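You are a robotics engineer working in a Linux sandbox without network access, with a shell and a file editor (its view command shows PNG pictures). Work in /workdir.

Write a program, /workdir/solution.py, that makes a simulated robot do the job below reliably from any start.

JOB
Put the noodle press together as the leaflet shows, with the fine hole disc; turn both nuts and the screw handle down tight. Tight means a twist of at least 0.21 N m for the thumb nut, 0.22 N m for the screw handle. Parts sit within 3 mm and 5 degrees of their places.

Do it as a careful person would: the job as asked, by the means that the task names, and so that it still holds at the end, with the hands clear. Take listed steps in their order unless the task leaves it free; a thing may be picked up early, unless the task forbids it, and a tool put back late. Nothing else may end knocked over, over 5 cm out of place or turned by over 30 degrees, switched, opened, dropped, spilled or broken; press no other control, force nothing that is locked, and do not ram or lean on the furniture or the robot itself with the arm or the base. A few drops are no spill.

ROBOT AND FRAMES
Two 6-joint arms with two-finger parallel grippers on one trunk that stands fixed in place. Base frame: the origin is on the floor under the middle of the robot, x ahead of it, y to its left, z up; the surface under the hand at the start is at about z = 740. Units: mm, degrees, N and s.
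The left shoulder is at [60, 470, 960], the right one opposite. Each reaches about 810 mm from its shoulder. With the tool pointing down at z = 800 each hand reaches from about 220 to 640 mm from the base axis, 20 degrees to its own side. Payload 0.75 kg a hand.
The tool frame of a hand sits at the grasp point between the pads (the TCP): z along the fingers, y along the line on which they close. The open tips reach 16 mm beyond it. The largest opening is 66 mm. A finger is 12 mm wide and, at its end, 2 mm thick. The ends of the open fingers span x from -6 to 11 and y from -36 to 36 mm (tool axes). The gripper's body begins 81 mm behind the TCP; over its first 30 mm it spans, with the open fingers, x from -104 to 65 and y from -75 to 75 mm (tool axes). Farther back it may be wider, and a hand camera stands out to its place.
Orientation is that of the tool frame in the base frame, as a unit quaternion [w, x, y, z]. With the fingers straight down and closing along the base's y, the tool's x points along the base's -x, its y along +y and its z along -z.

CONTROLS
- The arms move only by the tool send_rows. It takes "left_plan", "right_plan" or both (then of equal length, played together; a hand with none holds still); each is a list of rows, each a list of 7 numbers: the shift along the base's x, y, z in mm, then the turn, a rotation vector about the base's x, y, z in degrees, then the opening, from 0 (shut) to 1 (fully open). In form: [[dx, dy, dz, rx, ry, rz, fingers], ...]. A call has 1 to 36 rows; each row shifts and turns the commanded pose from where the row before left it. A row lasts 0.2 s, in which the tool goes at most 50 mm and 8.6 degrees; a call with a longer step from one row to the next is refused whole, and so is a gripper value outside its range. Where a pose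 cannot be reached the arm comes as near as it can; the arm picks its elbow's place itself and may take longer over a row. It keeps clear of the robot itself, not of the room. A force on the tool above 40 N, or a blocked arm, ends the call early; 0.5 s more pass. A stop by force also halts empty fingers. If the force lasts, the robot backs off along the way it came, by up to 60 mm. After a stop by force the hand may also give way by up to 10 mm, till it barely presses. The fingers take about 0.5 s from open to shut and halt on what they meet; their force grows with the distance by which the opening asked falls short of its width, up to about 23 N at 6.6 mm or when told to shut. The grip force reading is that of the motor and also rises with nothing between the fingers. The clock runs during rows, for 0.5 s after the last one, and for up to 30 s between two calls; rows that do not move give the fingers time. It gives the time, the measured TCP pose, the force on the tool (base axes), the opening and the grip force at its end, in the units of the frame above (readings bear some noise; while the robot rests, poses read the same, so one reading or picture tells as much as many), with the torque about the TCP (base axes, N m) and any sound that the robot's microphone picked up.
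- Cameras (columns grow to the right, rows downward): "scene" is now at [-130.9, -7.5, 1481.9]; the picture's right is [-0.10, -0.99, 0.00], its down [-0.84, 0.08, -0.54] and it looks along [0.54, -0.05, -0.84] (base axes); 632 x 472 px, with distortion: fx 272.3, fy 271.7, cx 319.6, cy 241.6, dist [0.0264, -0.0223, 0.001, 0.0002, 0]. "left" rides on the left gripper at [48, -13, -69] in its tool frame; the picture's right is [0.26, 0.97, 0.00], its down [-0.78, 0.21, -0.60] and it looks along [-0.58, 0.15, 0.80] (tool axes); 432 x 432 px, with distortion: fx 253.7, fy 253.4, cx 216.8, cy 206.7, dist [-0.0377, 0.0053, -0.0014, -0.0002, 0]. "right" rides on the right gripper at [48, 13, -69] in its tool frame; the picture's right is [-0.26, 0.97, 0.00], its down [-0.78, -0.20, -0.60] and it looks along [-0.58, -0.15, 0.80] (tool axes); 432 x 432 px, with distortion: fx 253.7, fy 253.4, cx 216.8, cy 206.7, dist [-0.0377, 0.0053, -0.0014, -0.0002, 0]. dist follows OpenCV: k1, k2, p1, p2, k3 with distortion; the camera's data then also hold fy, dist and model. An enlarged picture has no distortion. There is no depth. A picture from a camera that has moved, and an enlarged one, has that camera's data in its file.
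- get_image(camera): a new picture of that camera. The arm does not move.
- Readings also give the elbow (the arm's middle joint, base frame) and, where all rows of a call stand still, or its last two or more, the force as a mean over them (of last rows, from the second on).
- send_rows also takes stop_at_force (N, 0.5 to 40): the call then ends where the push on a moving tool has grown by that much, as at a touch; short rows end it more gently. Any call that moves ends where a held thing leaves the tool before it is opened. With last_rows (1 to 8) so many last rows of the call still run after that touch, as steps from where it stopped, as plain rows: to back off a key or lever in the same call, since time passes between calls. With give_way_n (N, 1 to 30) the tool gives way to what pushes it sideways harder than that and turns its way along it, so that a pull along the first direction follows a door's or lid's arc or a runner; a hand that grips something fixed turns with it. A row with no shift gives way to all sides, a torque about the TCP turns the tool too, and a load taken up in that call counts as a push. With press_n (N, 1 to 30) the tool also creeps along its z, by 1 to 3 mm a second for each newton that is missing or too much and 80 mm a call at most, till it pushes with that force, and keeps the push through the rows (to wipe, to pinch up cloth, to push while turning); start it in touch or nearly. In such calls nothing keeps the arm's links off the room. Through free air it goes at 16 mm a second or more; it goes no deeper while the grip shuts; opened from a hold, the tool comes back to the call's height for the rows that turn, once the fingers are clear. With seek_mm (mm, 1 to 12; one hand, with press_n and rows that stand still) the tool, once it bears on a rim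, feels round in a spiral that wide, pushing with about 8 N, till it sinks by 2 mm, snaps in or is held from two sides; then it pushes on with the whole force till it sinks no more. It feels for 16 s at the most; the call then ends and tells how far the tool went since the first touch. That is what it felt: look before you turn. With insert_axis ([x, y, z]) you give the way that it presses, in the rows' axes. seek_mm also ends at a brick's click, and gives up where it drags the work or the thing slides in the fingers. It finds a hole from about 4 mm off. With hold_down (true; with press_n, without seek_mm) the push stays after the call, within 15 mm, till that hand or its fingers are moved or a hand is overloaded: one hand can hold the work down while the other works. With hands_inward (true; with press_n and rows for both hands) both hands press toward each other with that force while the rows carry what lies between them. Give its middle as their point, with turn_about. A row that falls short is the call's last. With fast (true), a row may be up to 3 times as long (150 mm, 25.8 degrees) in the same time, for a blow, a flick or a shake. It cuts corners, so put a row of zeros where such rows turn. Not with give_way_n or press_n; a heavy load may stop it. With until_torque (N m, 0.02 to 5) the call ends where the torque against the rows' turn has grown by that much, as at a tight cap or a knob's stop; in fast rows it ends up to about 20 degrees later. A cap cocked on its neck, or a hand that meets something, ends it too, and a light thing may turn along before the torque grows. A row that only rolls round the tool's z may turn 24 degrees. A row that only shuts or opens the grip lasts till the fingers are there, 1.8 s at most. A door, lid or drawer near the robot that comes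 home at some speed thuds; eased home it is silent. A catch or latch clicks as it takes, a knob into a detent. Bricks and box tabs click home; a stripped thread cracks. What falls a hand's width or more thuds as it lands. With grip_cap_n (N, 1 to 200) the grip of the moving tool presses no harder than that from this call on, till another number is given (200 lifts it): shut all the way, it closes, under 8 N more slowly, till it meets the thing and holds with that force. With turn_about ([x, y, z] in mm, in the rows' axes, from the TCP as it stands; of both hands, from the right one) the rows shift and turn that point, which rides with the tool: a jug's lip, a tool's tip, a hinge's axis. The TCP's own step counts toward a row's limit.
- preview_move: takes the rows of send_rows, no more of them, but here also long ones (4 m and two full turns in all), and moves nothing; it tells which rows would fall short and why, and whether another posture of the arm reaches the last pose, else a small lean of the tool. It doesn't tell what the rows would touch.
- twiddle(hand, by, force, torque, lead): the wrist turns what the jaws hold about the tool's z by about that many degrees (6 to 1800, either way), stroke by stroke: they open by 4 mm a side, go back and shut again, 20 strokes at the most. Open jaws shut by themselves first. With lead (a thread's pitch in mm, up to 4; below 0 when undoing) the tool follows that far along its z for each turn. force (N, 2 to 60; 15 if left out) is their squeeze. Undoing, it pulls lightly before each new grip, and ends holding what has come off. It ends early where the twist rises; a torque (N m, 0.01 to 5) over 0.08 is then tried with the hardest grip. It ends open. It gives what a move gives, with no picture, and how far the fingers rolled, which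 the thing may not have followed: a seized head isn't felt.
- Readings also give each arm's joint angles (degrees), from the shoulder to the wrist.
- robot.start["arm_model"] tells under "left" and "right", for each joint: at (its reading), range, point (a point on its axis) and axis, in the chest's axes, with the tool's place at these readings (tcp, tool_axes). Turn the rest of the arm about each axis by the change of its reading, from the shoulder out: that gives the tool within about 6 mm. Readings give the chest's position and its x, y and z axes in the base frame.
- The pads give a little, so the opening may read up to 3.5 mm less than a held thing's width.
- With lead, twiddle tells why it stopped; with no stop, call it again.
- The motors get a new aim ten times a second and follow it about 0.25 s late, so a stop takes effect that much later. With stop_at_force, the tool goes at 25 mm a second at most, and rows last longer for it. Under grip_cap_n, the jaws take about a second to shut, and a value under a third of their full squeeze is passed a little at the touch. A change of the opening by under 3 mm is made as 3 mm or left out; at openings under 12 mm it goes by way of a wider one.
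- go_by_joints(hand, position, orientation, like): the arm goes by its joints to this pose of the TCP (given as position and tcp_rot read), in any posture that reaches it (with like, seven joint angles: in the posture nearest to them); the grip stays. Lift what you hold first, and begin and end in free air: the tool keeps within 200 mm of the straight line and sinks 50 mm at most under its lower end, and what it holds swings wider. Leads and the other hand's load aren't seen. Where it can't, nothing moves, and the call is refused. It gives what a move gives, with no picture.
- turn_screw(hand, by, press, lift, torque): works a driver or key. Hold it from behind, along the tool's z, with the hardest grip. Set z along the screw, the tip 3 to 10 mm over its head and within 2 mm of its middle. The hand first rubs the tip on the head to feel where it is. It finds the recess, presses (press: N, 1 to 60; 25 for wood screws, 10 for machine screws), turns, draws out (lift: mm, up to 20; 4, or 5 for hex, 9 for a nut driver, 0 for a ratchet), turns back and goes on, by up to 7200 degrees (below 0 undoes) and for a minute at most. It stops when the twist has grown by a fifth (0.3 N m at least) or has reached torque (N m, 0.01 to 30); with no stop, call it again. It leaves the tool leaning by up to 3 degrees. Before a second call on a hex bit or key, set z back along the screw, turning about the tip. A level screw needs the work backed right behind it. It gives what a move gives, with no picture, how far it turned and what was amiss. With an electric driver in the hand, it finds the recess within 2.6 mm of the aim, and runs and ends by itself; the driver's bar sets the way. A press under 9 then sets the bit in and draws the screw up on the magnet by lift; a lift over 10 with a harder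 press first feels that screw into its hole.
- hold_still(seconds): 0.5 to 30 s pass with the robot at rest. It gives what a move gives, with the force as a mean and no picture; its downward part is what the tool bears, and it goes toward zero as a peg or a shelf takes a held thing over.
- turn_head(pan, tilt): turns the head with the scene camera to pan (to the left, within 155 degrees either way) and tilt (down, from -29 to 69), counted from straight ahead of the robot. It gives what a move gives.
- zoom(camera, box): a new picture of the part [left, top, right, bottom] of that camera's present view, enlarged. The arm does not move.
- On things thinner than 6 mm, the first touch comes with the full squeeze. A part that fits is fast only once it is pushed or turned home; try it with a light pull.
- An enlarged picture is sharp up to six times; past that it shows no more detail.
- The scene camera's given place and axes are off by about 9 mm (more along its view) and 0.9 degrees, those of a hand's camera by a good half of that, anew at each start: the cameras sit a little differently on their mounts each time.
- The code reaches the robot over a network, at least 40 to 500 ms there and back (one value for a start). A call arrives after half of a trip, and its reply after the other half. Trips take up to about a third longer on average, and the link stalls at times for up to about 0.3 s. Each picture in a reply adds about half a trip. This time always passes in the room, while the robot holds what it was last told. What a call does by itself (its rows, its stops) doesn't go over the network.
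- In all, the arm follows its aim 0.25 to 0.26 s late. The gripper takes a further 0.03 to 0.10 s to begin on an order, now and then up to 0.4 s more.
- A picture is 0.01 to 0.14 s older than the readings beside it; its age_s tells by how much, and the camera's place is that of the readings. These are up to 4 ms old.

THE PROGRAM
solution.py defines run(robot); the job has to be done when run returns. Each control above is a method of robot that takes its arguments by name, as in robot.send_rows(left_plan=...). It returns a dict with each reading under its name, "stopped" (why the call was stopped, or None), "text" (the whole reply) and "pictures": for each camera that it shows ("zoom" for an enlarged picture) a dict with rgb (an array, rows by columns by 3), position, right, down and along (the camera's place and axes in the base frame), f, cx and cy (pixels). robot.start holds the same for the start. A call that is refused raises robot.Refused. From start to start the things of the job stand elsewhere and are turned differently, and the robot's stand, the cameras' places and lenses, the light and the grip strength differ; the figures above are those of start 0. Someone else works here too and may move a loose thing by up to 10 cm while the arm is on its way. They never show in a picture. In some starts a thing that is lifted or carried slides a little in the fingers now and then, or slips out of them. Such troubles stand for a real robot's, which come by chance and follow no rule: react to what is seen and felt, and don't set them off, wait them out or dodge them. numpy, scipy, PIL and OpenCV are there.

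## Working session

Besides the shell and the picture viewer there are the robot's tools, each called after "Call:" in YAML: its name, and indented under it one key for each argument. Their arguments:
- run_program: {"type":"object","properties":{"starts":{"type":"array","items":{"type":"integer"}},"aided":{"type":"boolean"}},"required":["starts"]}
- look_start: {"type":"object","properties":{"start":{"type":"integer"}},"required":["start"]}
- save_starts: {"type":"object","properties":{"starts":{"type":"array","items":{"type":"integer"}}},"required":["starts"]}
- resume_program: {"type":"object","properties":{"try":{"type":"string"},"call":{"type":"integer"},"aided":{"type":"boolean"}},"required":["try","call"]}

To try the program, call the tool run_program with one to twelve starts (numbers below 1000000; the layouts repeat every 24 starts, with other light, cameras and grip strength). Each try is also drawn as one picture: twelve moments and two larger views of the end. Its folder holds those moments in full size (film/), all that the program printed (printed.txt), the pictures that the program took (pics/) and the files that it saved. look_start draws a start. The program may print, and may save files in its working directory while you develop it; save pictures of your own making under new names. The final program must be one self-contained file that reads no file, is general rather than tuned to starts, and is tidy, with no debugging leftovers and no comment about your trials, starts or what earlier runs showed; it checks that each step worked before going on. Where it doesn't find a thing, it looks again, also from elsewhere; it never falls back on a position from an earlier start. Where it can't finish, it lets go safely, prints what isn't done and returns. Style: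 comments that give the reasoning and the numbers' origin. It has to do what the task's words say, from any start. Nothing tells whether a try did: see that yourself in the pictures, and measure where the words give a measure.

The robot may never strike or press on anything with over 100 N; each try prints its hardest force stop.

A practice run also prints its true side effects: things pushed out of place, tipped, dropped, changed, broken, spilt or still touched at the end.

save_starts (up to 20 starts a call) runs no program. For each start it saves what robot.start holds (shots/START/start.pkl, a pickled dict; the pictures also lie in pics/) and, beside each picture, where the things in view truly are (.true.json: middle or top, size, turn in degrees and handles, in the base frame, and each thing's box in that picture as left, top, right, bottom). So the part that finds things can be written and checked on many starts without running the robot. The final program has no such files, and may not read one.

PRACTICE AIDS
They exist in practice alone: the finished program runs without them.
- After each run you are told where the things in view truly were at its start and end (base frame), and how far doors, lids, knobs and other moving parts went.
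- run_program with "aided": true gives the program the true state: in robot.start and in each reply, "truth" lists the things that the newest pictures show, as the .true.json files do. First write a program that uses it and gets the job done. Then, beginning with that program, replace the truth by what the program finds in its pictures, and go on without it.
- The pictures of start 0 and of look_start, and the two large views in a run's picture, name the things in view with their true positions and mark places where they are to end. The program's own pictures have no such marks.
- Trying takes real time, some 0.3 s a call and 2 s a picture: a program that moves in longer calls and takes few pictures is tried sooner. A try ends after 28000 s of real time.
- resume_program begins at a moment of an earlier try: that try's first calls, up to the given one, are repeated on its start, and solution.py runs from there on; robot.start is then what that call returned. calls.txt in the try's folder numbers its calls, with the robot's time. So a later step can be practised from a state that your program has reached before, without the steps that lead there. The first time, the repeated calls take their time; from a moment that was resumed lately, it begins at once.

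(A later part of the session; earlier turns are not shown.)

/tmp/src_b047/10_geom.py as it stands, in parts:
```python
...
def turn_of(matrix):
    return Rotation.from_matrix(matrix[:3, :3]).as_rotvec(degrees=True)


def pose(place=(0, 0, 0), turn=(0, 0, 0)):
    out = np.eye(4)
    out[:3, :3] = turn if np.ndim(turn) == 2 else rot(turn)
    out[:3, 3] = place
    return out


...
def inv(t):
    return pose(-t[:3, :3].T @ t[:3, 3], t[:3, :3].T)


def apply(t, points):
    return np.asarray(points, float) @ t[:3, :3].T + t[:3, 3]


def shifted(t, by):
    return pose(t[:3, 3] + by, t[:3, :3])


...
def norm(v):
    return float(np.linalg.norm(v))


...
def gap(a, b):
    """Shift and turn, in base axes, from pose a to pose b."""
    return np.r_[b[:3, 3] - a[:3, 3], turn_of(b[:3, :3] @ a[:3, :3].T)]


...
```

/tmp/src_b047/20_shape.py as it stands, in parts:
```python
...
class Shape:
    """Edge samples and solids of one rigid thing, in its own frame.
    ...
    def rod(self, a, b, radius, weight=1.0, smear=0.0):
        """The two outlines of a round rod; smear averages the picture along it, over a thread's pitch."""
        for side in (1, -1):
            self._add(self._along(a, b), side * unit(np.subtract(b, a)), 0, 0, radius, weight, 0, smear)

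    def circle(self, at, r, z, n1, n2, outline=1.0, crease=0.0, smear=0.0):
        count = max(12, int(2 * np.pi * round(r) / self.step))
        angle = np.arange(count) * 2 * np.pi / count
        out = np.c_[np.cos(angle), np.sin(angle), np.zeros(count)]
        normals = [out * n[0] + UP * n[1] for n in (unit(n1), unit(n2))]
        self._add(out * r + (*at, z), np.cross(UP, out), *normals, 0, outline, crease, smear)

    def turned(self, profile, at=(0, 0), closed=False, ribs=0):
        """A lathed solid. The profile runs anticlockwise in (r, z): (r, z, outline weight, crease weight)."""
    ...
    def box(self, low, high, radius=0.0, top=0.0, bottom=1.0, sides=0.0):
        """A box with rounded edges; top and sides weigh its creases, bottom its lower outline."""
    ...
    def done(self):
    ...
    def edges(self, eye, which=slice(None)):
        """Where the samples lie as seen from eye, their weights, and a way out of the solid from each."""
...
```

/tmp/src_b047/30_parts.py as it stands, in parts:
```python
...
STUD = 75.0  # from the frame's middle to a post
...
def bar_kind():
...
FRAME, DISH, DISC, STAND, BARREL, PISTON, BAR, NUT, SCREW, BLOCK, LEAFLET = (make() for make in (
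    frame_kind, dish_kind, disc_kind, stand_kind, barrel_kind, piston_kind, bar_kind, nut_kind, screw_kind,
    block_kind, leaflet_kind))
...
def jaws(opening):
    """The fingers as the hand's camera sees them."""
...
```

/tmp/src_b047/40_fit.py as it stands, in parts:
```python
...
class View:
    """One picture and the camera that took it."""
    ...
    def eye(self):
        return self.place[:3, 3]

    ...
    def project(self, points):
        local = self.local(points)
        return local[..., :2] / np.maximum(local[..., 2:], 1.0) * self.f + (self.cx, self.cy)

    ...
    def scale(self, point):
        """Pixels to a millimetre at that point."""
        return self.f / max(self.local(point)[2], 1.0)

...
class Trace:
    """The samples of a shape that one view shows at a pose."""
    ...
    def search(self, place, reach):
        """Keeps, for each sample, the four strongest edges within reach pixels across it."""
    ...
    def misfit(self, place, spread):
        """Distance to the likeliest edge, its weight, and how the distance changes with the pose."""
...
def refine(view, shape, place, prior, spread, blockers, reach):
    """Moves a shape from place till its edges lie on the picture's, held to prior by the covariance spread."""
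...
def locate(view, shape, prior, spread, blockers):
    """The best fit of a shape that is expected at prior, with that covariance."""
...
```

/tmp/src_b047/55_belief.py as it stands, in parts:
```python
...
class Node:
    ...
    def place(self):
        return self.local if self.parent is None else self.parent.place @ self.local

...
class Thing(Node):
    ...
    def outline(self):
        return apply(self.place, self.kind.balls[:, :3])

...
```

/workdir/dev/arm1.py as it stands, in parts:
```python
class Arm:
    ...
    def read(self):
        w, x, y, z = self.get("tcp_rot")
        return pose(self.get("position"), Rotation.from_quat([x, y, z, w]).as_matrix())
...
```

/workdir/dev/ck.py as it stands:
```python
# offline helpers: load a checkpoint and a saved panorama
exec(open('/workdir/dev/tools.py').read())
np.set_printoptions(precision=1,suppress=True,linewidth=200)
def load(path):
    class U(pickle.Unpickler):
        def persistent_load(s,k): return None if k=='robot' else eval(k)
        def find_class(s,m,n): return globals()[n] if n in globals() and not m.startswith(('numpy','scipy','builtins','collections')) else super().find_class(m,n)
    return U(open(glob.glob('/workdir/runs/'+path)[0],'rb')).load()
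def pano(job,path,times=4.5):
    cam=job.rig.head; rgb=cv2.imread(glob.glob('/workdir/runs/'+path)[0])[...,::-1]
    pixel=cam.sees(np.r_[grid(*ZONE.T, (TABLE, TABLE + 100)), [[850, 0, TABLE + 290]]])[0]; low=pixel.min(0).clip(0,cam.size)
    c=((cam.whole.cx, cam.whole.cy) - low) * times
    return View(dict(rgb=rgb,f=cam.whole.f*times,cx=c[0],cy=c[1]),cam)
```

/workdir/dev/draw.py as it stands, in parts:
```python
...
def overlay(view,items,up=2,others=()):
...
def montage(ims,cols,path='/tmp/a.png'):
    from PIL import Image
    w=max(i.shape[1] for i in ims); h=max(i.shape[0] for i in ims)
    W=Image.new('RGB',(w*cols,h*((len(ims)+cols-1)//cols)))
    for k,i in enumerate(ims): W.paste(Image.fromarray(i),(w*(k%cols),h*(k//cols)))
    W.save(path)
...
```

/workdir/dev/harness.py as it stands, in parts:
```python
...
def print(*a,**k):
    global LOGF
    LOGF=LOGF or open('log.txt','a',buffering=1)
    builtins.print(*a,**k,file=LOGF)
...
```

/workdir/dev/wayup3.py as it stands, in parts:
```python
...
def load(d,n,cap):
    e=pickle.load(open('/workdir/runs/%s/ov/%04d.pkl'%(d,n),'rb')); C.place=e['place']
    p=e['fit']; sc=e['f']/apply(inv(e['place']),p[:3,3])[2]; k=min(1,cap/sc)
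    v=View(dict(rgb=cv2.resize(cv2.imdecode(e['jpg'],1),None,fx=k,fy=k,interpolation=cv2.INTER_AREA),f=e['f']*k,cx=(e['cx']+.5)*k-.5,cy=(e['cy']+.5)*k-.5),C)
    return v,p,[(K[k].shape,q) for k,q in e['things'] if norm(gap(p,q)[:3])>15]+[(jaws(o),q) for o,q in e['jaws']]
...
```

```bash
cd /workdir; cat > /tmp/slips.py <<'E'
import re,glob,pickle,os,numpy as np
NM={'dish':'catch dish','disc':'fine hole disc','barrel':'press barrel','piston':'press piston','bar':'cross bar','nut':'thumb nut','screw':'screw handle'}
for f in sorted(glob.glob('/workdir/runs/0[34]*/log.txt')):
    L=open(f).read().split('\n'); d=os.path.dirname(f)
    for i,l in enumerate(L):
        if 'held thing left' in l:
            n=int(re.search(r'call (\d+)',l).group(1)); row=re.search(r'row (\d+)',l)
            m=re.search(r'FORGET (.*?) \[(.*)\]',L[i+1])
            if not m: continue
            name=m.group(1).split()[-1]; p=np.array(m.group(2).split(),float)
            g=[int(re.match(r'\[(\d+)',x).group(1)) for x in L[:i] if 'grasped' in x or 'picked' in x]
            out=''
            for o in sorted(glob.glob(d+'/ov/*.pkl')):
                if int(o[-8:-4])>n:
                    try: e=pickle.load(open(o,'rb'))
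                    except Exception: continue
                    T=[t for t in e.get('truth') or [] if t['name']==NM[name]]
                    if T:
                        t=min(T,key=lambda t:np.linalg.norm((np.array(t['centre'])-p)[:2])); out='-> %s tilt %s moved %.0f'%(t['centre'],t.get('tilt'),np.linalg.norm((np.array(t['centre'])-p)[:2])); break
                    if int(o[-8:-4])>n+60: break
            print(os.path.basename(d),n,name,'calls since pick',n-g[-1] if g else None,'row',row and row.group(1),'from',p.round(),out)
E
python3 /tmp/slips.py
```

```text
034_start11 170 disc calls since pick 1 row 7 from [412. 367. 840.] -> [370.0, 400.0, 741.0] tilt 0 moved 53
034_start5 397 bar calls since pick 36 row 3 from [522. 290. 932.] -> [507.0, 386.0, 753.0] tilt 170 moved 97
034_start5 2540 screw calls since pick 1653 row 6 from [528. 300. 916.] -> [529.0, 296.0, 943.0] tilt 1 moved 4
038_start33 337 bar calls since pick 57 row 4 from [ 537. -237.  775.] -> [535.0, -236.0, 751.0] tilt 0 moved 2
038_start33 478 nut calls since pick 1 row 4 from [314.   1. 800.] -> [322.0, 24.0, 754.0] tilt 90 moved 25
038_start4 181 dish calls since pick 10 row 7 from [324. -94. 765.] -> [344.0, -128.0, 762.0] tilt 0 moved 40
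038_start5 121 dish calls since pick 53 row 6 from [493. 453. 765.] -> [498.0, 446.0, 748.0] tilt 0 moved 9
038_start8 192 dish calls since pick 40 row 7 from [411.  98. 763.] -> [416.0, 97.0, 748.0] tilt 0 moved 5
038_start8 285 disc calls since pick 61 row 6 from [304. 293. 775.] -> [305.0, 293.0, 753.0] tilt 0 moved 1
038_start8 319 disc calls since pick 1 row 8 from [348. 191. 828.] -> [336.0, 225.0, 741.0] tilt 0 moved 36
040_start9 268 bar calls since pick 1 row 6 from [ 529. -456.  767.] -> [525.0, -453.0, 751.0] tilt 0 moved 5
041_start0 122 bar calls since pick 1 row 4 from [547. 155. 843.] -> [542.0, 159.0, 751.0] tilt 180 moved 6
042_start27 668 nut calls since pick 1 row 6 from [319.  67. 894.] -> [294.0, 124.0, 748.0] tilt 180 moved 62
042_start50 241 disc calls since pick 1 row 6 from [409. 331. 781.] -> [407.0, 332.0, 753.0] tilt 0 moved 2
042_start50 472 bar calls since pick 8 row 9 from [416. -47. 996.] -> [385.0, 51.0, 941.0] tilt 0 moved 103
042_start54 128 dish calls since pick 1 row 10 from [487. 136. 766.] -> [492.0, 134.0, 748.0] tilt 0 moved 5
042_start54 939 dish calls since pick 5 row 4 from [ 461. -267.  770.] -> [465.0, -270.0, 762.0] tilt 0 moved 5
042_start54 976 dish calls since pick 1 row 6 from [ 483. -293.  780.] -> [467.0, -284.0, 762.0] tilt 0 moved 18
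043_start101 812 screw calls since pick 1 row 7 from [433. 137. 836.] -> [410.0, 63.0, 752.0] tilt 93 moved 77
043_start79 66 dish calls since pick 1 row 11 from [517. 147. 789.] -> [518.0, 180.0, 748.0] tilt 0 moved 33
044_start101 251 piston calls since pick 1 row 7 from [467. 122. 765.] -> [465.0, 120.0, 777.0] tilt 0 moved 3
044_start120 265 dish calls since pick 1 row 7 from [ 315. -560.  926.] -> [323.0, -484.0, 748.0] tilt 0 moved 77
044_start121 544 nut calls since pick 1 row 7 from [345.   1. 765.] -> [344.0, 0.0, 748.0] tilt 0 moved 1
045_start120 305 disc calls since pick 1 row 5 from [306. 223. 827.] -> [326.0, 216.0, 748.0] tilt 15 moved 22
045_start125 265 piston calls since pick 1 row 6 from [481. 144. 826.] -> [475.0, 129.0, 777.0] tilt 0 moved 16
045_start147 440 piston calls since pick 1 row 6 from [355.  62. 838.] -> [309.0, -4.0, 757.0] tilt 103 moved 80
045_start148 70 piston calls since pick 1 row 6 from [359. -85. 824.] -> [298.0, 20.0, 764.0] tilt 86 moved 121
046_start149 94 piston calls since pick 1 row 9 from [488.  99. 806.] -> [452.0, 62.0, 757.0] tilt 103 moved 52
046_start152 310 barrel calls since pick 1 row 9 from [458. 191. 812.] -> [437.0, 175.0, 765.0] tilt 90 moved 26
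047_start144 166 piston calls since pick 1 row 4 from [ 357. -284.  799.] -> [332.0, -227.0, 777.0] tilt 0 moved 62
047_start169 714 nut calls since pick 1 row 8 from [315. -38. 766.] -> [319.0, -36.0, 748.0] tilt 0 moved 4
047_start173 287 piston calls since pick 1 row 6 from [468. 118. 768.] -> [466.0, 117.0, 777.0] tilt 0 moved 2
047_start173 369 bar calls since pick 2 row 6 from [ 537. -108.  767.] -> [534.0, -112.0, 751.0] tilt 0 moved 5
047_start179 88 dish calls since pick 1 row 8 from [424. 328. 820.] -> [455.0, 340.0, 758.0] tilt 13 moved 33
```

```bash
cd /workdir; cat dev/tools.py | head -40; cat src/10_geom.py | sed -n 1,113p; cat > /tmp/t4.py <<'E'
exec(open('/workdir/dev/ck.py').read())
K={k.name:k for k in list(globals().values()) if isinstance(k,Kind)}
class C: place=np.eye(4); arm=None
def barshape(top,bottom,end_top,end_bottom):
    s=bar_kind().shape
    ends=(abs(abs(s.point[:,0])-91.8)<.01)&(abs(s.tangent[:,1])>.9); sides=(abs(abs(s.point[:,1])-14.8)<.01)&(abs(s.tangent[:,0])>.9)
    hi=s.point[:,2]>7
    s.crease[sides&hi]=top; s.outline[sides&~hi]=bottom; s.crease[ends&hi]=end_top; s.outline[ends&~hi]=end_bottom
    return s
e0=pickle.load(open('/workdir/runs/047_start170/ov/0613.pkl','rb'))
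e=pickle.load(open('/workdir/runs/047_start170/ov/0614.pkl','rb'))
C.place=e0['place']; v=View(dict(rgb=cv2.imdecode(e['jpg'],1),f=e['f'],cx=e['cx'],cy=e['cy']),C)
prior=[p for k,p in e0['things'] if k=='bar'][0]
bl=[(K[k].shape,p) for k,p in e0['things'] if k!='bar']+[(jaws(o),p) for o,p in e0['jaws']]
for w in ((.3,.6,.3,.6),(.3,.6,.6,.6),(.3,.6,1,.6),(.3,.6,1,.3),(.6,.6,.6,.6)):
    s=barshape(*w)
    for sg in (1,2):
        S=np.diag(np.square([sg,sg,sg,.4,.4,.4]))
        f=locate(v,s,prior,S,bl); g=refine(v,s,prior,prior,S,bl,5)
        print(w,sg,'locate %.3f'%f.merit,gap(prior,f.place),'refine %.3f'%g.merit,gap(prior,g.place))
E
python3 /tmp/t4.py
```

```text
import pickle,glob,sys,os,time
for _f in sorted(glob.glob('/workdir/src/*.py')):
    exec(compile(open(_f).read(),_f,'exec'))
exec(open('/workdir/dev/draw.py').read())
import collections
import contextlib
import functools
import itertools

import cv2
import numpy as np
from scipy.spatial import ConvexHull
from scipy.spatial.distance import cdist
from scipy.spatial.transform import Rotation

UP = np.array([0.0, 0.0, 1.0])
TABLE = 740.0  # height of the work surface, from the task


# ---------------------------------------------------------------- poses (4 x 4, mm and degrees)

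def rot(vector):
    return cv2.Rodrigues(np.radians(np.asarray(vector, float)))[0]


def turn_of(matrix):
    return Rotation.from_matrix(matrix[:3, :3]).as_rotvec(degrees=True)


def pose(place=(0, 0, 0), turn=(0, 0, 0)):
    out = np.eye(4)
    out[:3, :3] = turn if np.ndim(turn) == 2 else rot(turn)
    out[:3, 3] = place
    return out


def upright(x, y, z, yaw=0.0):
    return pose((x, y, z), (0, 0, yaw))


def spun(angle):
    return upright(0, 0, 0, angle)


def inv(t):
    return pose(-t[:3, :3].T @ t[:3, 3], t[:3, :3].T)


def apply(t, points):
    return np.asarray(points, float) @ t[:3, :3].T + t[:3, 3]


def shifted(t, by):
    return pose(t[:3, 3] + by, t[:3, :3])


def turned_about(t, point, turn):
    return pose(point, turn) @ shifted(t, -point)


def rating(option):
    """Options are tuples that begin with their cost or merit."""
    return option[0]


def unit(v):
    v = np.asarray(v, float)
    return v / np.maximum(np.linalg.norm(v, axis=-1, keepdims=True), 1e-12)


def norm(v):
    return float(np.linalg.norm(v))


def wrap(angle, period=360.0):
    return (angle + period / 2) % period - period / 2


def bearing(v):
    return float(np.degrees(np.arctan2(v[1], v[0])))


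def yaw_of(t):
    return bearing(t[:3, 0])


def swing(a, b):
    """The least turn that takes direction a to direction b."""
    a, b = unit(a), unit(b)
    axis = np.cross(a, b)
    return unit(axis) * np.degrees(np.arctan2(norm(axis), a @ b))


def tilt_of(t):
    return norm(swing(t[:3, 2], UP))


def gap(a, b):
    """Shift and turn, in base axes, from pose a to pose b."""
    return np.r_[b[:3, 3] - a[:3, 3], turn_of(b[:3, :3] @ a[:3, :3].T)]


def nudged(t, by):
    return pose(t[:3, 3] + by[:3], rot(by[3:]) @ t[:3, :3])


def lever(arm):
    """Takes a small shift and turn about one point to the same about a point that lies arm farther."""
    out = np.eye(6)
    out[:3, 3:] = np.radians(np.cross(np.eye(3), arm)).T
    return out


def both_turned(t):
    return np.kron(np.eye(2), t[:3, :3])


(0.3, 0.6, 0.3, 0.6) 1 locate 0.659 [-0.2  0.2 -0.3 -0.  -0.   0. ] refine 0.659 [-0.2  0.2 -0.3 -0.  -0.   0. ]
(0.3, 0.6, 0.3, 0.6) 2 locate 0.673 [-0.2  0.2 -0.5 -0.   0.   0. ] refine 0.673 [-0.2  0.2 -0.5 -0.   0.   0. ]
(0.3, 0.6, 0.6, 0.6) 1 locate 0.670 [-0.3  0.1 -0.4  0.  -0.   0. ] refine 0.670 [-0.3  0.1 -0.4  0.  -0.   0. ]
(0.3, 0.6, 0.6, 0.6) 2 locate 0.668 [-0.3  0.1 -0.6  0.  -0.   0. ] refine 0.668 [-0.3  0.1 -0.6  0.  -0.   0. ]
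(0.3, 0.6, 1, 0.6) 1 locate 0.685 [-0.3  0.  -0.4  0.1 -0.   0. ] refine 0.685 [-0.3  0.  -0.4  0.1 -0.   0. ]
(0.3, 0.6, 1, 0.6) 2 locate 0.683 [-0.3  0.  -0.6  0.  -0.   0. ] refine 0.683 [-0.3  0.  -0.6  0.  -0.   0. ]
(0.3, 0.6, 1, 0.3) 1 locate 0.688 [-0.4  0.  -0.3  0.1 -0.   0. ] refine 0.688 [-0.4  0.  -0.3  0.1 -0.   0. ]
(0.3, 0.6, 1, 0.3) 2 locate 0.683 [-0.3  0.  -0.6  0.  -0.   0. ] refine 0.683 [-0.3  0.  -0.6  0.  -0.   0. ]
(0.6, 0.6, 0.6, 0.6) 1 locate 0.670 [-0.3  0.1 -0.4  0.  -0.   0. ] refine 0.670 [-0.3  0.1 -0.4  0.  -0.   0. ]
(0.6, 0.6, 0.6, 0.6) 2 locate 0.668 [-0.3  0.1 -0.6  0.  -0.   0. ] refine 0.668 [-0.3  0.1 -0.6  0.  -0.   0. ]
```

```bash
cd /workdir; cat >> /tmp/t4.py <<'E'
s=BAR.shape; S=np.diag(np.square([2,2,2,.4,.4,.4]))
f=locate(v,s,prior,S,bl)
after=C.place@inv(e['place'])@[p for k,p in e['things'] if k=='bar'][0]
print(gap(prior,after),prior[:3,0])
g=refine(v,s,after,after,S,bl,3); print(g.merit,gap(prior,g.place))
ims=[]
for p in (f.place,g.place):
    it=[(s,p)]; ims.append(overlay(v,it,2,it+bl))
montage(ims,2)
for a in np.arange(-6,6.1,1.5):
    st=shifted(prior,a*prior[:3,0]); g=refine(v,s,st,st,S,bl,5); print(a,'%.3f'%g.score,(inv(prior)@g.place)[:3,3])
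E
python3 /tmp/t4.py | tail -12
```

```text
(0.6, 0.6, 0.6, 0.6) 2 locate 0.668 [-0.3  0.1 -0.6  0.  -0.   0. ] refine 0.668 [-0.3  0.1 -0.6  0.  -0.   0. ]
[ 1.6  1.6 -1.7 -0.5  0.3 -0. ] [-0.7 -0.7  0. ]
0.7832519689624571 [ 2.   2.  -2.2 -0.5  0.4 -0. ]
-6.0 0.652 [-6.8 -0.2 -1.7]
-4.5 0.803 [-3.  -0.1 -2.2]
-3.0 0.806 [-2.9 -0.1 -2.2]
-1.5 0.803 [-2.9 -0.1 -2.1]
0.0 0.695 [-0.  -0.2 -0.5]
1.5 0.683 [ 0.1 -0.3 -0.5]
3.0 0.623 [ 2.7 -0.1 -2.5]
4.5 0.605 [ 4.6 -0.1 -2. ]
6.0 0.617 [ 5.5 -0.2 -1.8]
```

View /tmp/a.png

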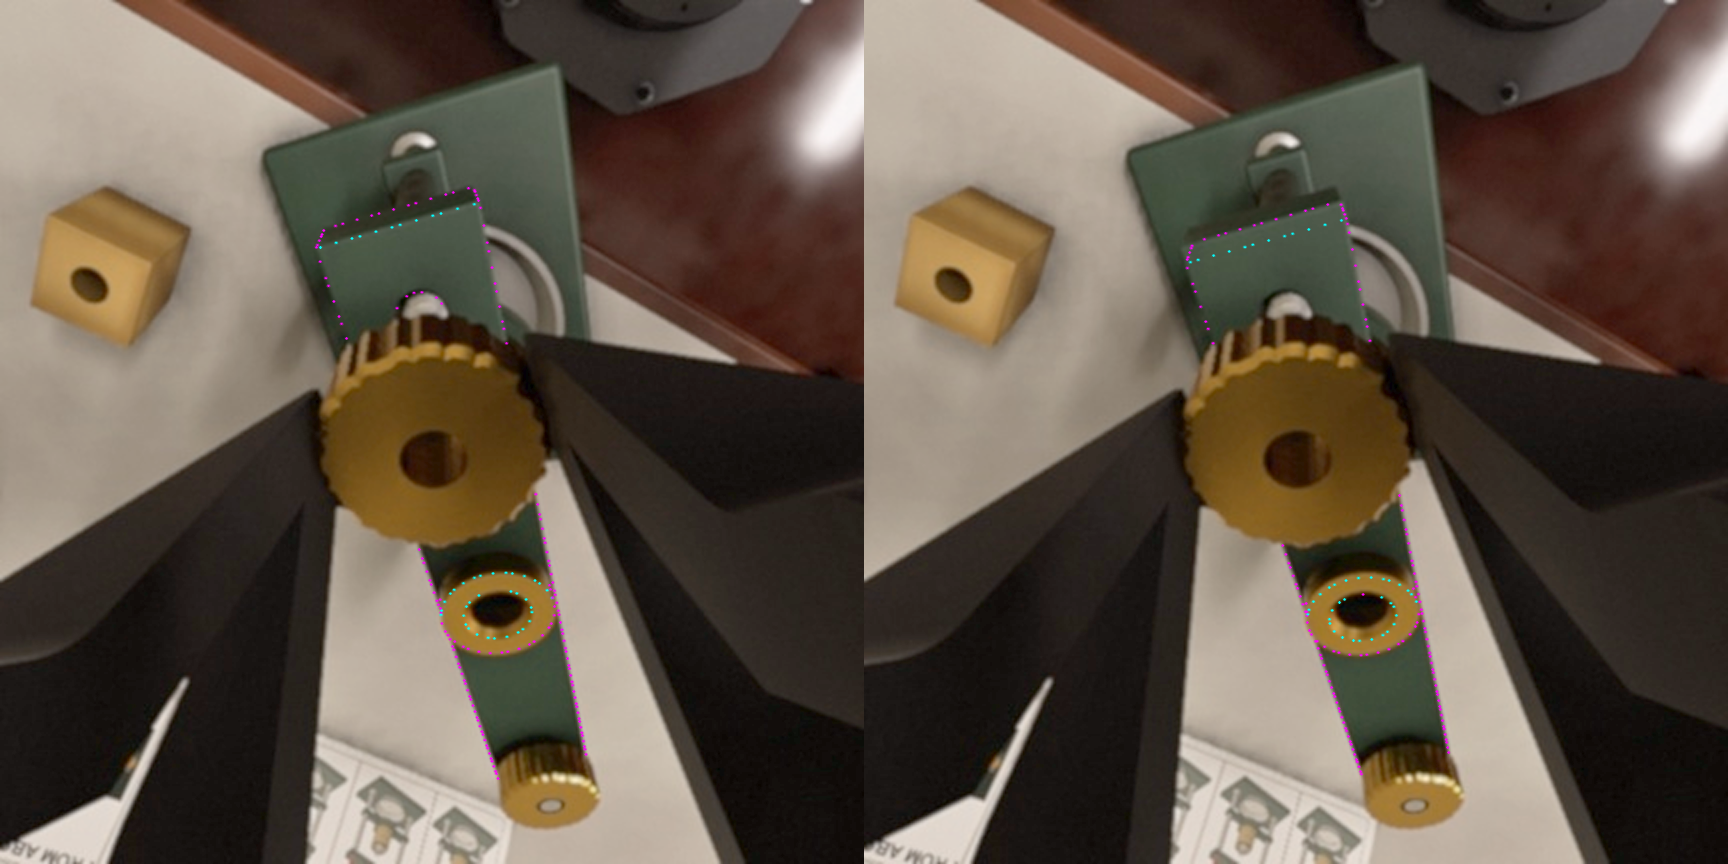

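```bash
cd /workdir; cat > dev/barcal.py <<'E'
exec(open('/workdir/dev/ck.py').read())
import re,random
K={k.name:k for k in list(globals().values()) if isinstance(k,Kind)}
def collect(pattern,name='bar',most=12):
    out=[]
    for d in sorted(glob.glob('/workdir/runs/'+pattern)):
        ns=sorted({int(m.group(1)) for m in re.finditer(r'\[(\d+)\] (?:left|right) sees %s +ok'%name,open(d+'/log.txt').read())})
        random.Random(1).shuffle(ns); k=0
        for n in ns:
            e=pickle.load(open(d+'/ov/%04d.pkl'%n,'rb'))
            class C: place=e['place']; arm=None
            v=View(dict(rgb=cv2.imdecode(e['jpg'],1),f=e['f'],cx=e['cx'],cy=e['cy']),C)
            p=[p for kk,p in e['things'] if kk==name]
            if not p or v.scale(p[0][:3,3])<1.6: continue
            bl=[(K[kk].shape,q) for kk,q in e['things'] if kk!=name]+[(jaws(o),q) for o,q in e['jaws']]
            if len(Trace(v,K[name].shape,p[0],bl))<150: continue
            out.append((os.path.basename(d),n,v,p[0],bl)); k+=1
            if k==most: break
    return out
P0=dict(R=14,Z=22,Rc=8.4,Zc=20,Rh=6.4,L=92,W=15,H=14,hole=4.75)
def shape(R,Z,Rc,Zc,Rh,L,W,H,hole):
    s=Shape()
    s.box((-L, -W, 0), (L, W, H), 0.2, top=0.3, bottom=0.6)
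    for x in (-STUD, STUD):
        s.circle((x, 0), hole, H, (0, 1), (-1, 0), 1, 1)
    for x, r in ((-STUD, hole), (0, 6.4), (STUD, hole)):
        s.circle((x, 0), r, 0, (0, -1), (-1, 0), 1, 1)
    s.turned([(R, H, 0, 1), (R, Z, 1, 0.3), (Rc, Z, 1, 0.5), (Rh, Zc, 0, 0), (0, Zc, 0, 0)])
    s.rod((0, 0, 15), (0, 0, 21), R)
    return s.done()
if __name__=='__main__':
    D=collect('04[57]*',most=5); print(len(D))
    S=np.diag(np.square([1.5,1.5,1.5,.5,.5,.5]))
    def score(P): s=shape(**P); return np.mean([refine(v,s,p,p,S,bl,3).score for _,_,v,p,bl in D])
    P=dict(P0); best=score(P); print(best)
    for rnd in range(2):
        for k in ('R','Z','Rc','L','W','H','hole'):
            r=[(score({**P,k:P[k]+d}) if d else best,d) for d in (-.6,-.3,0,.3,.6)]
            print(k,P[k],' '.join('%.4f'%x for x,_ in r),flush=True); best,d=max(r); P[k]=round(P[k]+d,2)
    print(P)
E
time python3 dev/barcal.py
```

```text
85
0.8512360007275814
R 14 0.7529 0.7874 0.8512 0.8475 0.7844
Z 22 0.8135 0.8349 0.8512 0.8541 0.8511
Rc 8.4 0.8195 0.8370 0.8541 0.8302 0.8111
L 92 0.8485 0.8533 0.8541 0.8512 0.8462
W 15 0.7094 0.8295 0.8541 0.7754 0.6545
H 14 0.8483 0.8552 0.8541 0.8429 0.8193
hole 4.75 0.8487 0.8539 0.8552 0.8495 0.8401
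R 14 0.7674 0.8060 0.8552 0.8264 0.7664
Z 22.3 0.8546 0.8581 0.8552 0.8478 0.8330
Rc 8.4 0.8234 0.8405 0.8581 0.8345 0.8149
L 92 0.8536 0.8585 0.8581 0.8546 0.8479
W 15 0.7092 0.8302 0.8585 0.7760 0.6563
H 13.7 0.8496 0.8593 0.8585 0.8484 0.8243
hole 4.75 0.8496 0.8561 0.8593 0.8520 0.8403
{'R': 14, 'Z': 22.0, 'Rc': 8.4, 'Zc': 20, 'Rh': 6.4, 'L': 91.7, 'W': 15, 'H': 13.4, 'hole': 4.75}
real	1m47.283s
user	1m45.070s
sys	0m0.228s
```

```bash
cd /workdir; cat > /tmp/t5.py <<'E'
exec(open('/workdir/dev/barcal.py').read().replace("__name__=='__main__'","0"))
class C: place=np.eye(4); arm=None
e0=pickle.load(open('/workdir/runs/047_start170/ov/0613.pkl','rb'))
e=pickle.load(open('/workdir/runs/047_start170/ov/0614.pkl','rb'))
C.place=e0['place']; v=View(dict(rgb=cv2.imdecode(e['jpg'],1),f=e['f'],cx=e['cx'],cy=e['cy']),C)
prior=[p for k,p in e0['things'] if k=='bar'][0]
bl=[(K[k].shape,p) for k,p in e0['things'] if k!='bar']+[(jaws(o),p) for o,p in e0['jaws']]
s=BAR.shape; R=np.random.default_rng(0); res=[]
S=np.diag(np.square([3,3,3,2,2,2]))
for k in range(80):
    st=prior@pose(R.normal(size=3)*(1.5,.5,1.5),R.normal(size=3)*(.5,1,.3)); g=refine(v,s,st,prior,S,bl,5); res.append((g.score,g))
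res.sort(key=lambda r:-r[0]); seen=[]
for sc,g in res:
    o=inv(prior)@g.place; d=np.r_[o[:3,3],turn_of(o)]
    if all(norm(d-x)>.8 for x in seen): seen.append(d); print('%.3f'%sc,g.count,d,'stud',apply(o,(75,0,14))-(75,0,14))
g=[g for sc,g in res if abs((inv(prior)@g.place)[0,3])<1.6][0]
it=[(s,g.place)]; montage([overlay(v,it,3,it+bl)],1)
E
python3 /tmp/t5.py | head -14
```

```text
0.829 234 [-2.6 -0.3 -2.  -0.4 -0.9 -0.1] stud [-2.8 -0.3 -0.8]
0.748 248 [-0.7 -0.2 -0.9 -0.1 -0.4 -0. ] stud [-0.9 -0.3 -0.3]
0.723 249 [ 0.  -0.1 -2.1  0.1 -0.4 -0. ] stud [-0.1 -0.1 -1.6]
0.710 247 [ 0.1 -0.2 -1.2  0.1 -0.7 -0. ] stud [-0.1 -0.3 -0.3]
0.696 244 [ 0.1 -0.2 -0.6  0.  -0.1  0. ] stud [ 0.  -0.2 -0.5]
0.637 262 [ 2.8 -0.1 -2.4 -0.1 -0.7 -0.1] stud [ 2.6 -0.2 -1.6]
```

View /tmp/a.png

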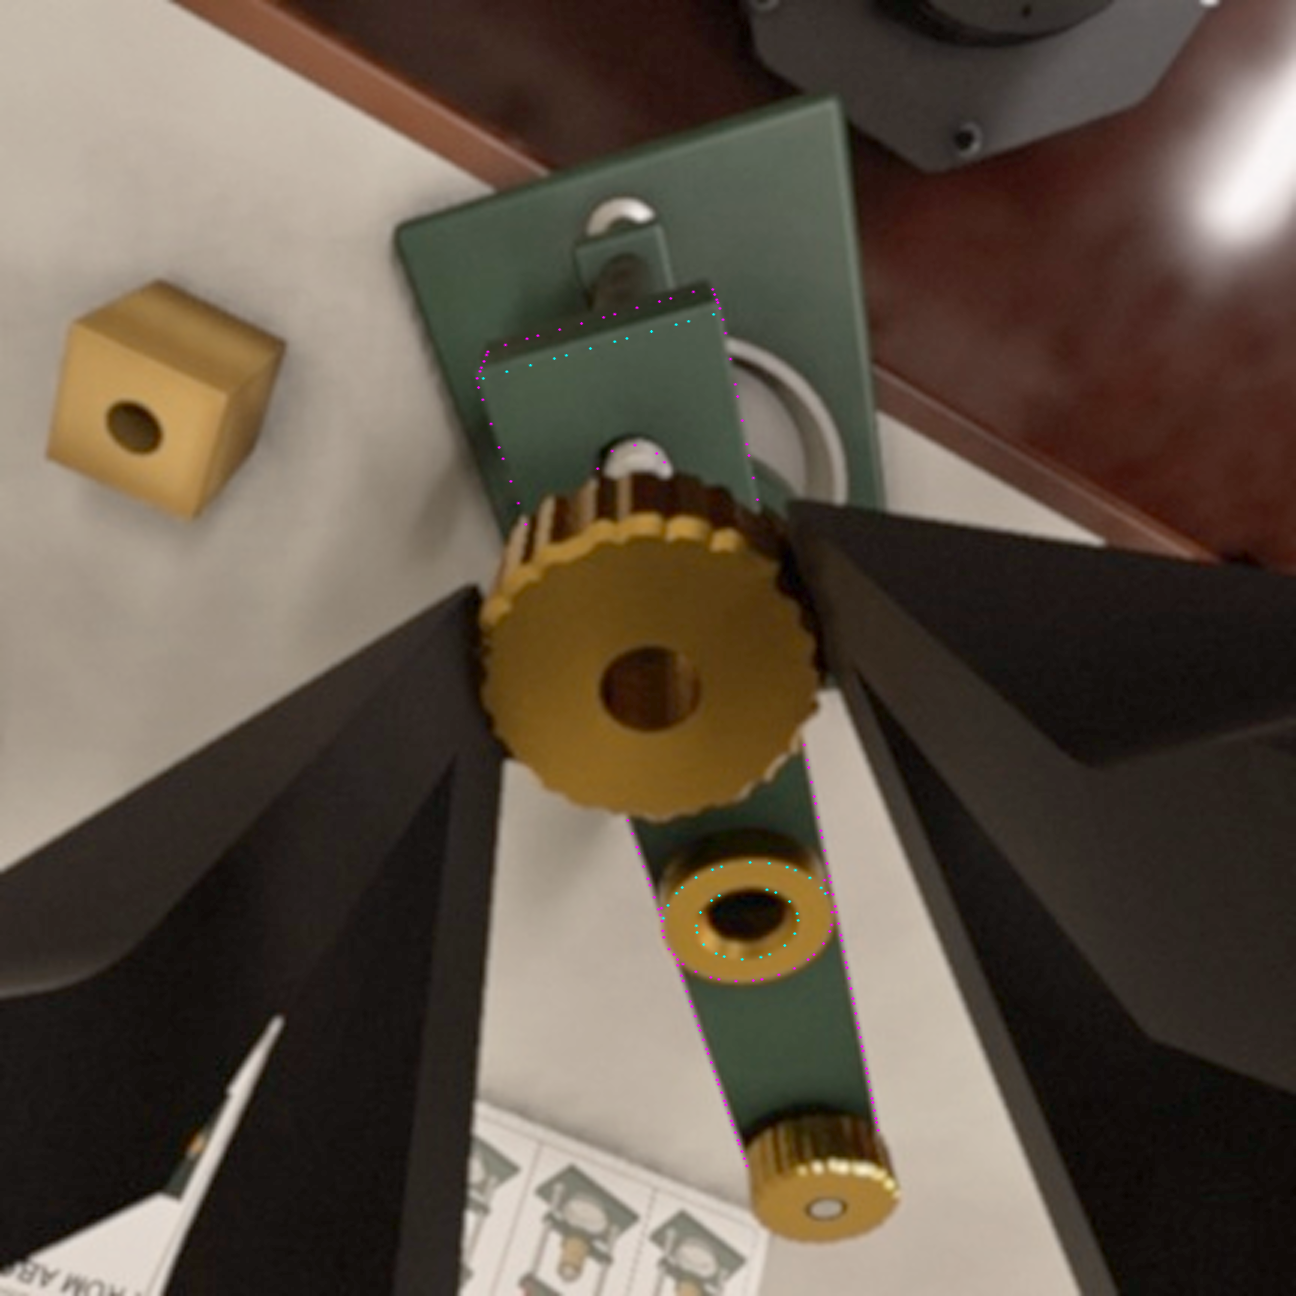

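```bash
cd /workdir; cat > /tmp/t6.py <<'E'
exec(open('/workdir/dev/barcal.py').read().replace("__name__=='__main__'","0"))
class C: place=np.eye(4); arm=None
e0=pickle.load(open('/workdir/runs/047_start170/ov/0613.pkl','rb'))
e=pickle.load(open('/workdir/runs/047_start170/ov/0614.pkl','rb'))
C.place=e0['place']; v=View(dict(rgb=cv2.imdecode(e['jpg'],1),f=e['f'],cx=e['cx'],cy=e['cy']),C)
prior=[p for k,p in e0['things'] if k=='bar'][0]
bl=[(K[k].shape,p) for k,p in e0['things'] if k!='bar']+[(jaws(o),p) for o,p in e0['jaws']]
s=BAR.shape
S=np.diag(np.square([3,3,3,.6,.6,.6]))
np.set_printoptions(precision=2)
for a in (0,-3):
    g=refine(v,s,shifted(prior,a*prior[:3,0]),prior,S,bl,5); print(a,g.score,(inv(prior)@g.place)[:3,3],v.scale(prior[:3,3]))
    t=Trace(v,s,g.place,bl); t.search(g.place,2); dist,likely,_=t.misfit(g.place,.8)
    pts,w,out=s.edges(apply(inv(g.place),v.eye)); px=v.project(apply(g.place,t.points)); po=v.project(apply(g.place,t.points+.1*out[t.which]))
    sg=np.sign(((po-px)*t.normal).sum(1))
    for gr in np.unique(s.group[t.which]):
        for wt in np.unique(t.weight[s.group[t.which]==gr]):
            m=(s.group[t.which]==gr)&(t.weight==wt)
            print('  ',s.point[t.which][m].mean(0),'n',m.sum(),'w',wt,'sc %.2f'%np.minimum(1,2*likely[m]).mean(),'out px %.2f +- %.2f'%((dist*sg)[m].mean(),(dist*sg)[m].std()))
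E
python3 /tmp/t6.py
```

```text
0 0.701667820415728 [-0.01 -0.25 -0.58] 1.8278495973281823
   [ -5.56 -14.8   13.8 ] n 67 w 1.0 sc 0.88 out px -0.30 +- 0.54
   [-15.83  14.8   13.8 ] n 58 w 1.0 sc 0.81 out px -0.50 +- 0.29
   [91.8  -0.74  0.2 ] n 15 w 0.6 sc 0.48 out px 0.20 +- 0.90
   [91.8   0.05 13.8 ] n 15 w 0.3 sc 0.24 out px 1.14 +- 0.18
   [ 91.8  -14.8    7.43] n 7 w 1.0 sc 0.52 out px -0.76 +- 0.50
   [91.8 14.8  7. ] n 6 w 1.0 sc 0.56 out px -0.61 +- 1.21
   [77.98 -1.32 14.  ] n 7 w 1.0 sc 0.49 out px -0.08 +- 0.98
   [10.03 -0.54 22.  ] n 20 w 0.3 sc 0.79 out px 0.38 +- 0.81
   [-8.27  0.91 22.  ] n 23 w 1.0 sc 0.37 out px 0.92 +- 0.70
   [-0.46  0.03 22.  ] n 23 w 0.5 sc 0.43 out px 1212.95 +- 5685.94
   [ 0.    0.   18.75] n 3 w 1.0 sc 0.60 out px 0.58 +- 0.70
   [ 0.  0. 18.] n 2 w 1.0 sc 0.07 out px 1.63 +- 0.06
-3 0.8086223060623562 [-2.9  -0.15 -2.2 ] 1.8278495973281823
   [ -7.57 -14.8   13.8 ] n 64 w 1.0 sc 0.94 out px -0.06 +- 0.38
   [-14.14  14.8   13.8 ] n 58 w 1.0 sc 0.92 out px -0.07 +- 0.43
   [91.8   0.05  0.2 ] n 15 w 0.6 sc 1.00 out px -0.12 +- 0.12
   [91.8  -0.15 13.8 ] n 15 w 0.3 sc 0.01 out px -0.45 +- 1.24
   [ 91.8 -14.8   6.5] n 6 w 1.0 sc 0.15 out px 0.98 +- 0.83
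   [91.8  14.8   6.57] n 7 w 1.0 sc 0.20 out px 0.78 +- 1.47
   [ 9.7  -0.42 22.  ] n 20 w 0.3 sc 0.11 out px 2400.61 +- 10455.63
   [-8.49  0.81 22.  ] n 22 w 1.0 sc 0.88 out px 0.21 +- 0.47
   [-1.19  0.   22.  ] n 21 w 0.5 sc 0.73 out px -0.38 +- 0.43
   [ 0.    0.   18.25] n 3 w 1.0 sc 0.54 out px 1.18 +- 0.84
   [ 0.  0. 18.] n 2 w 1.0 sc 0.06 out px 0.61 +- 1.28
```

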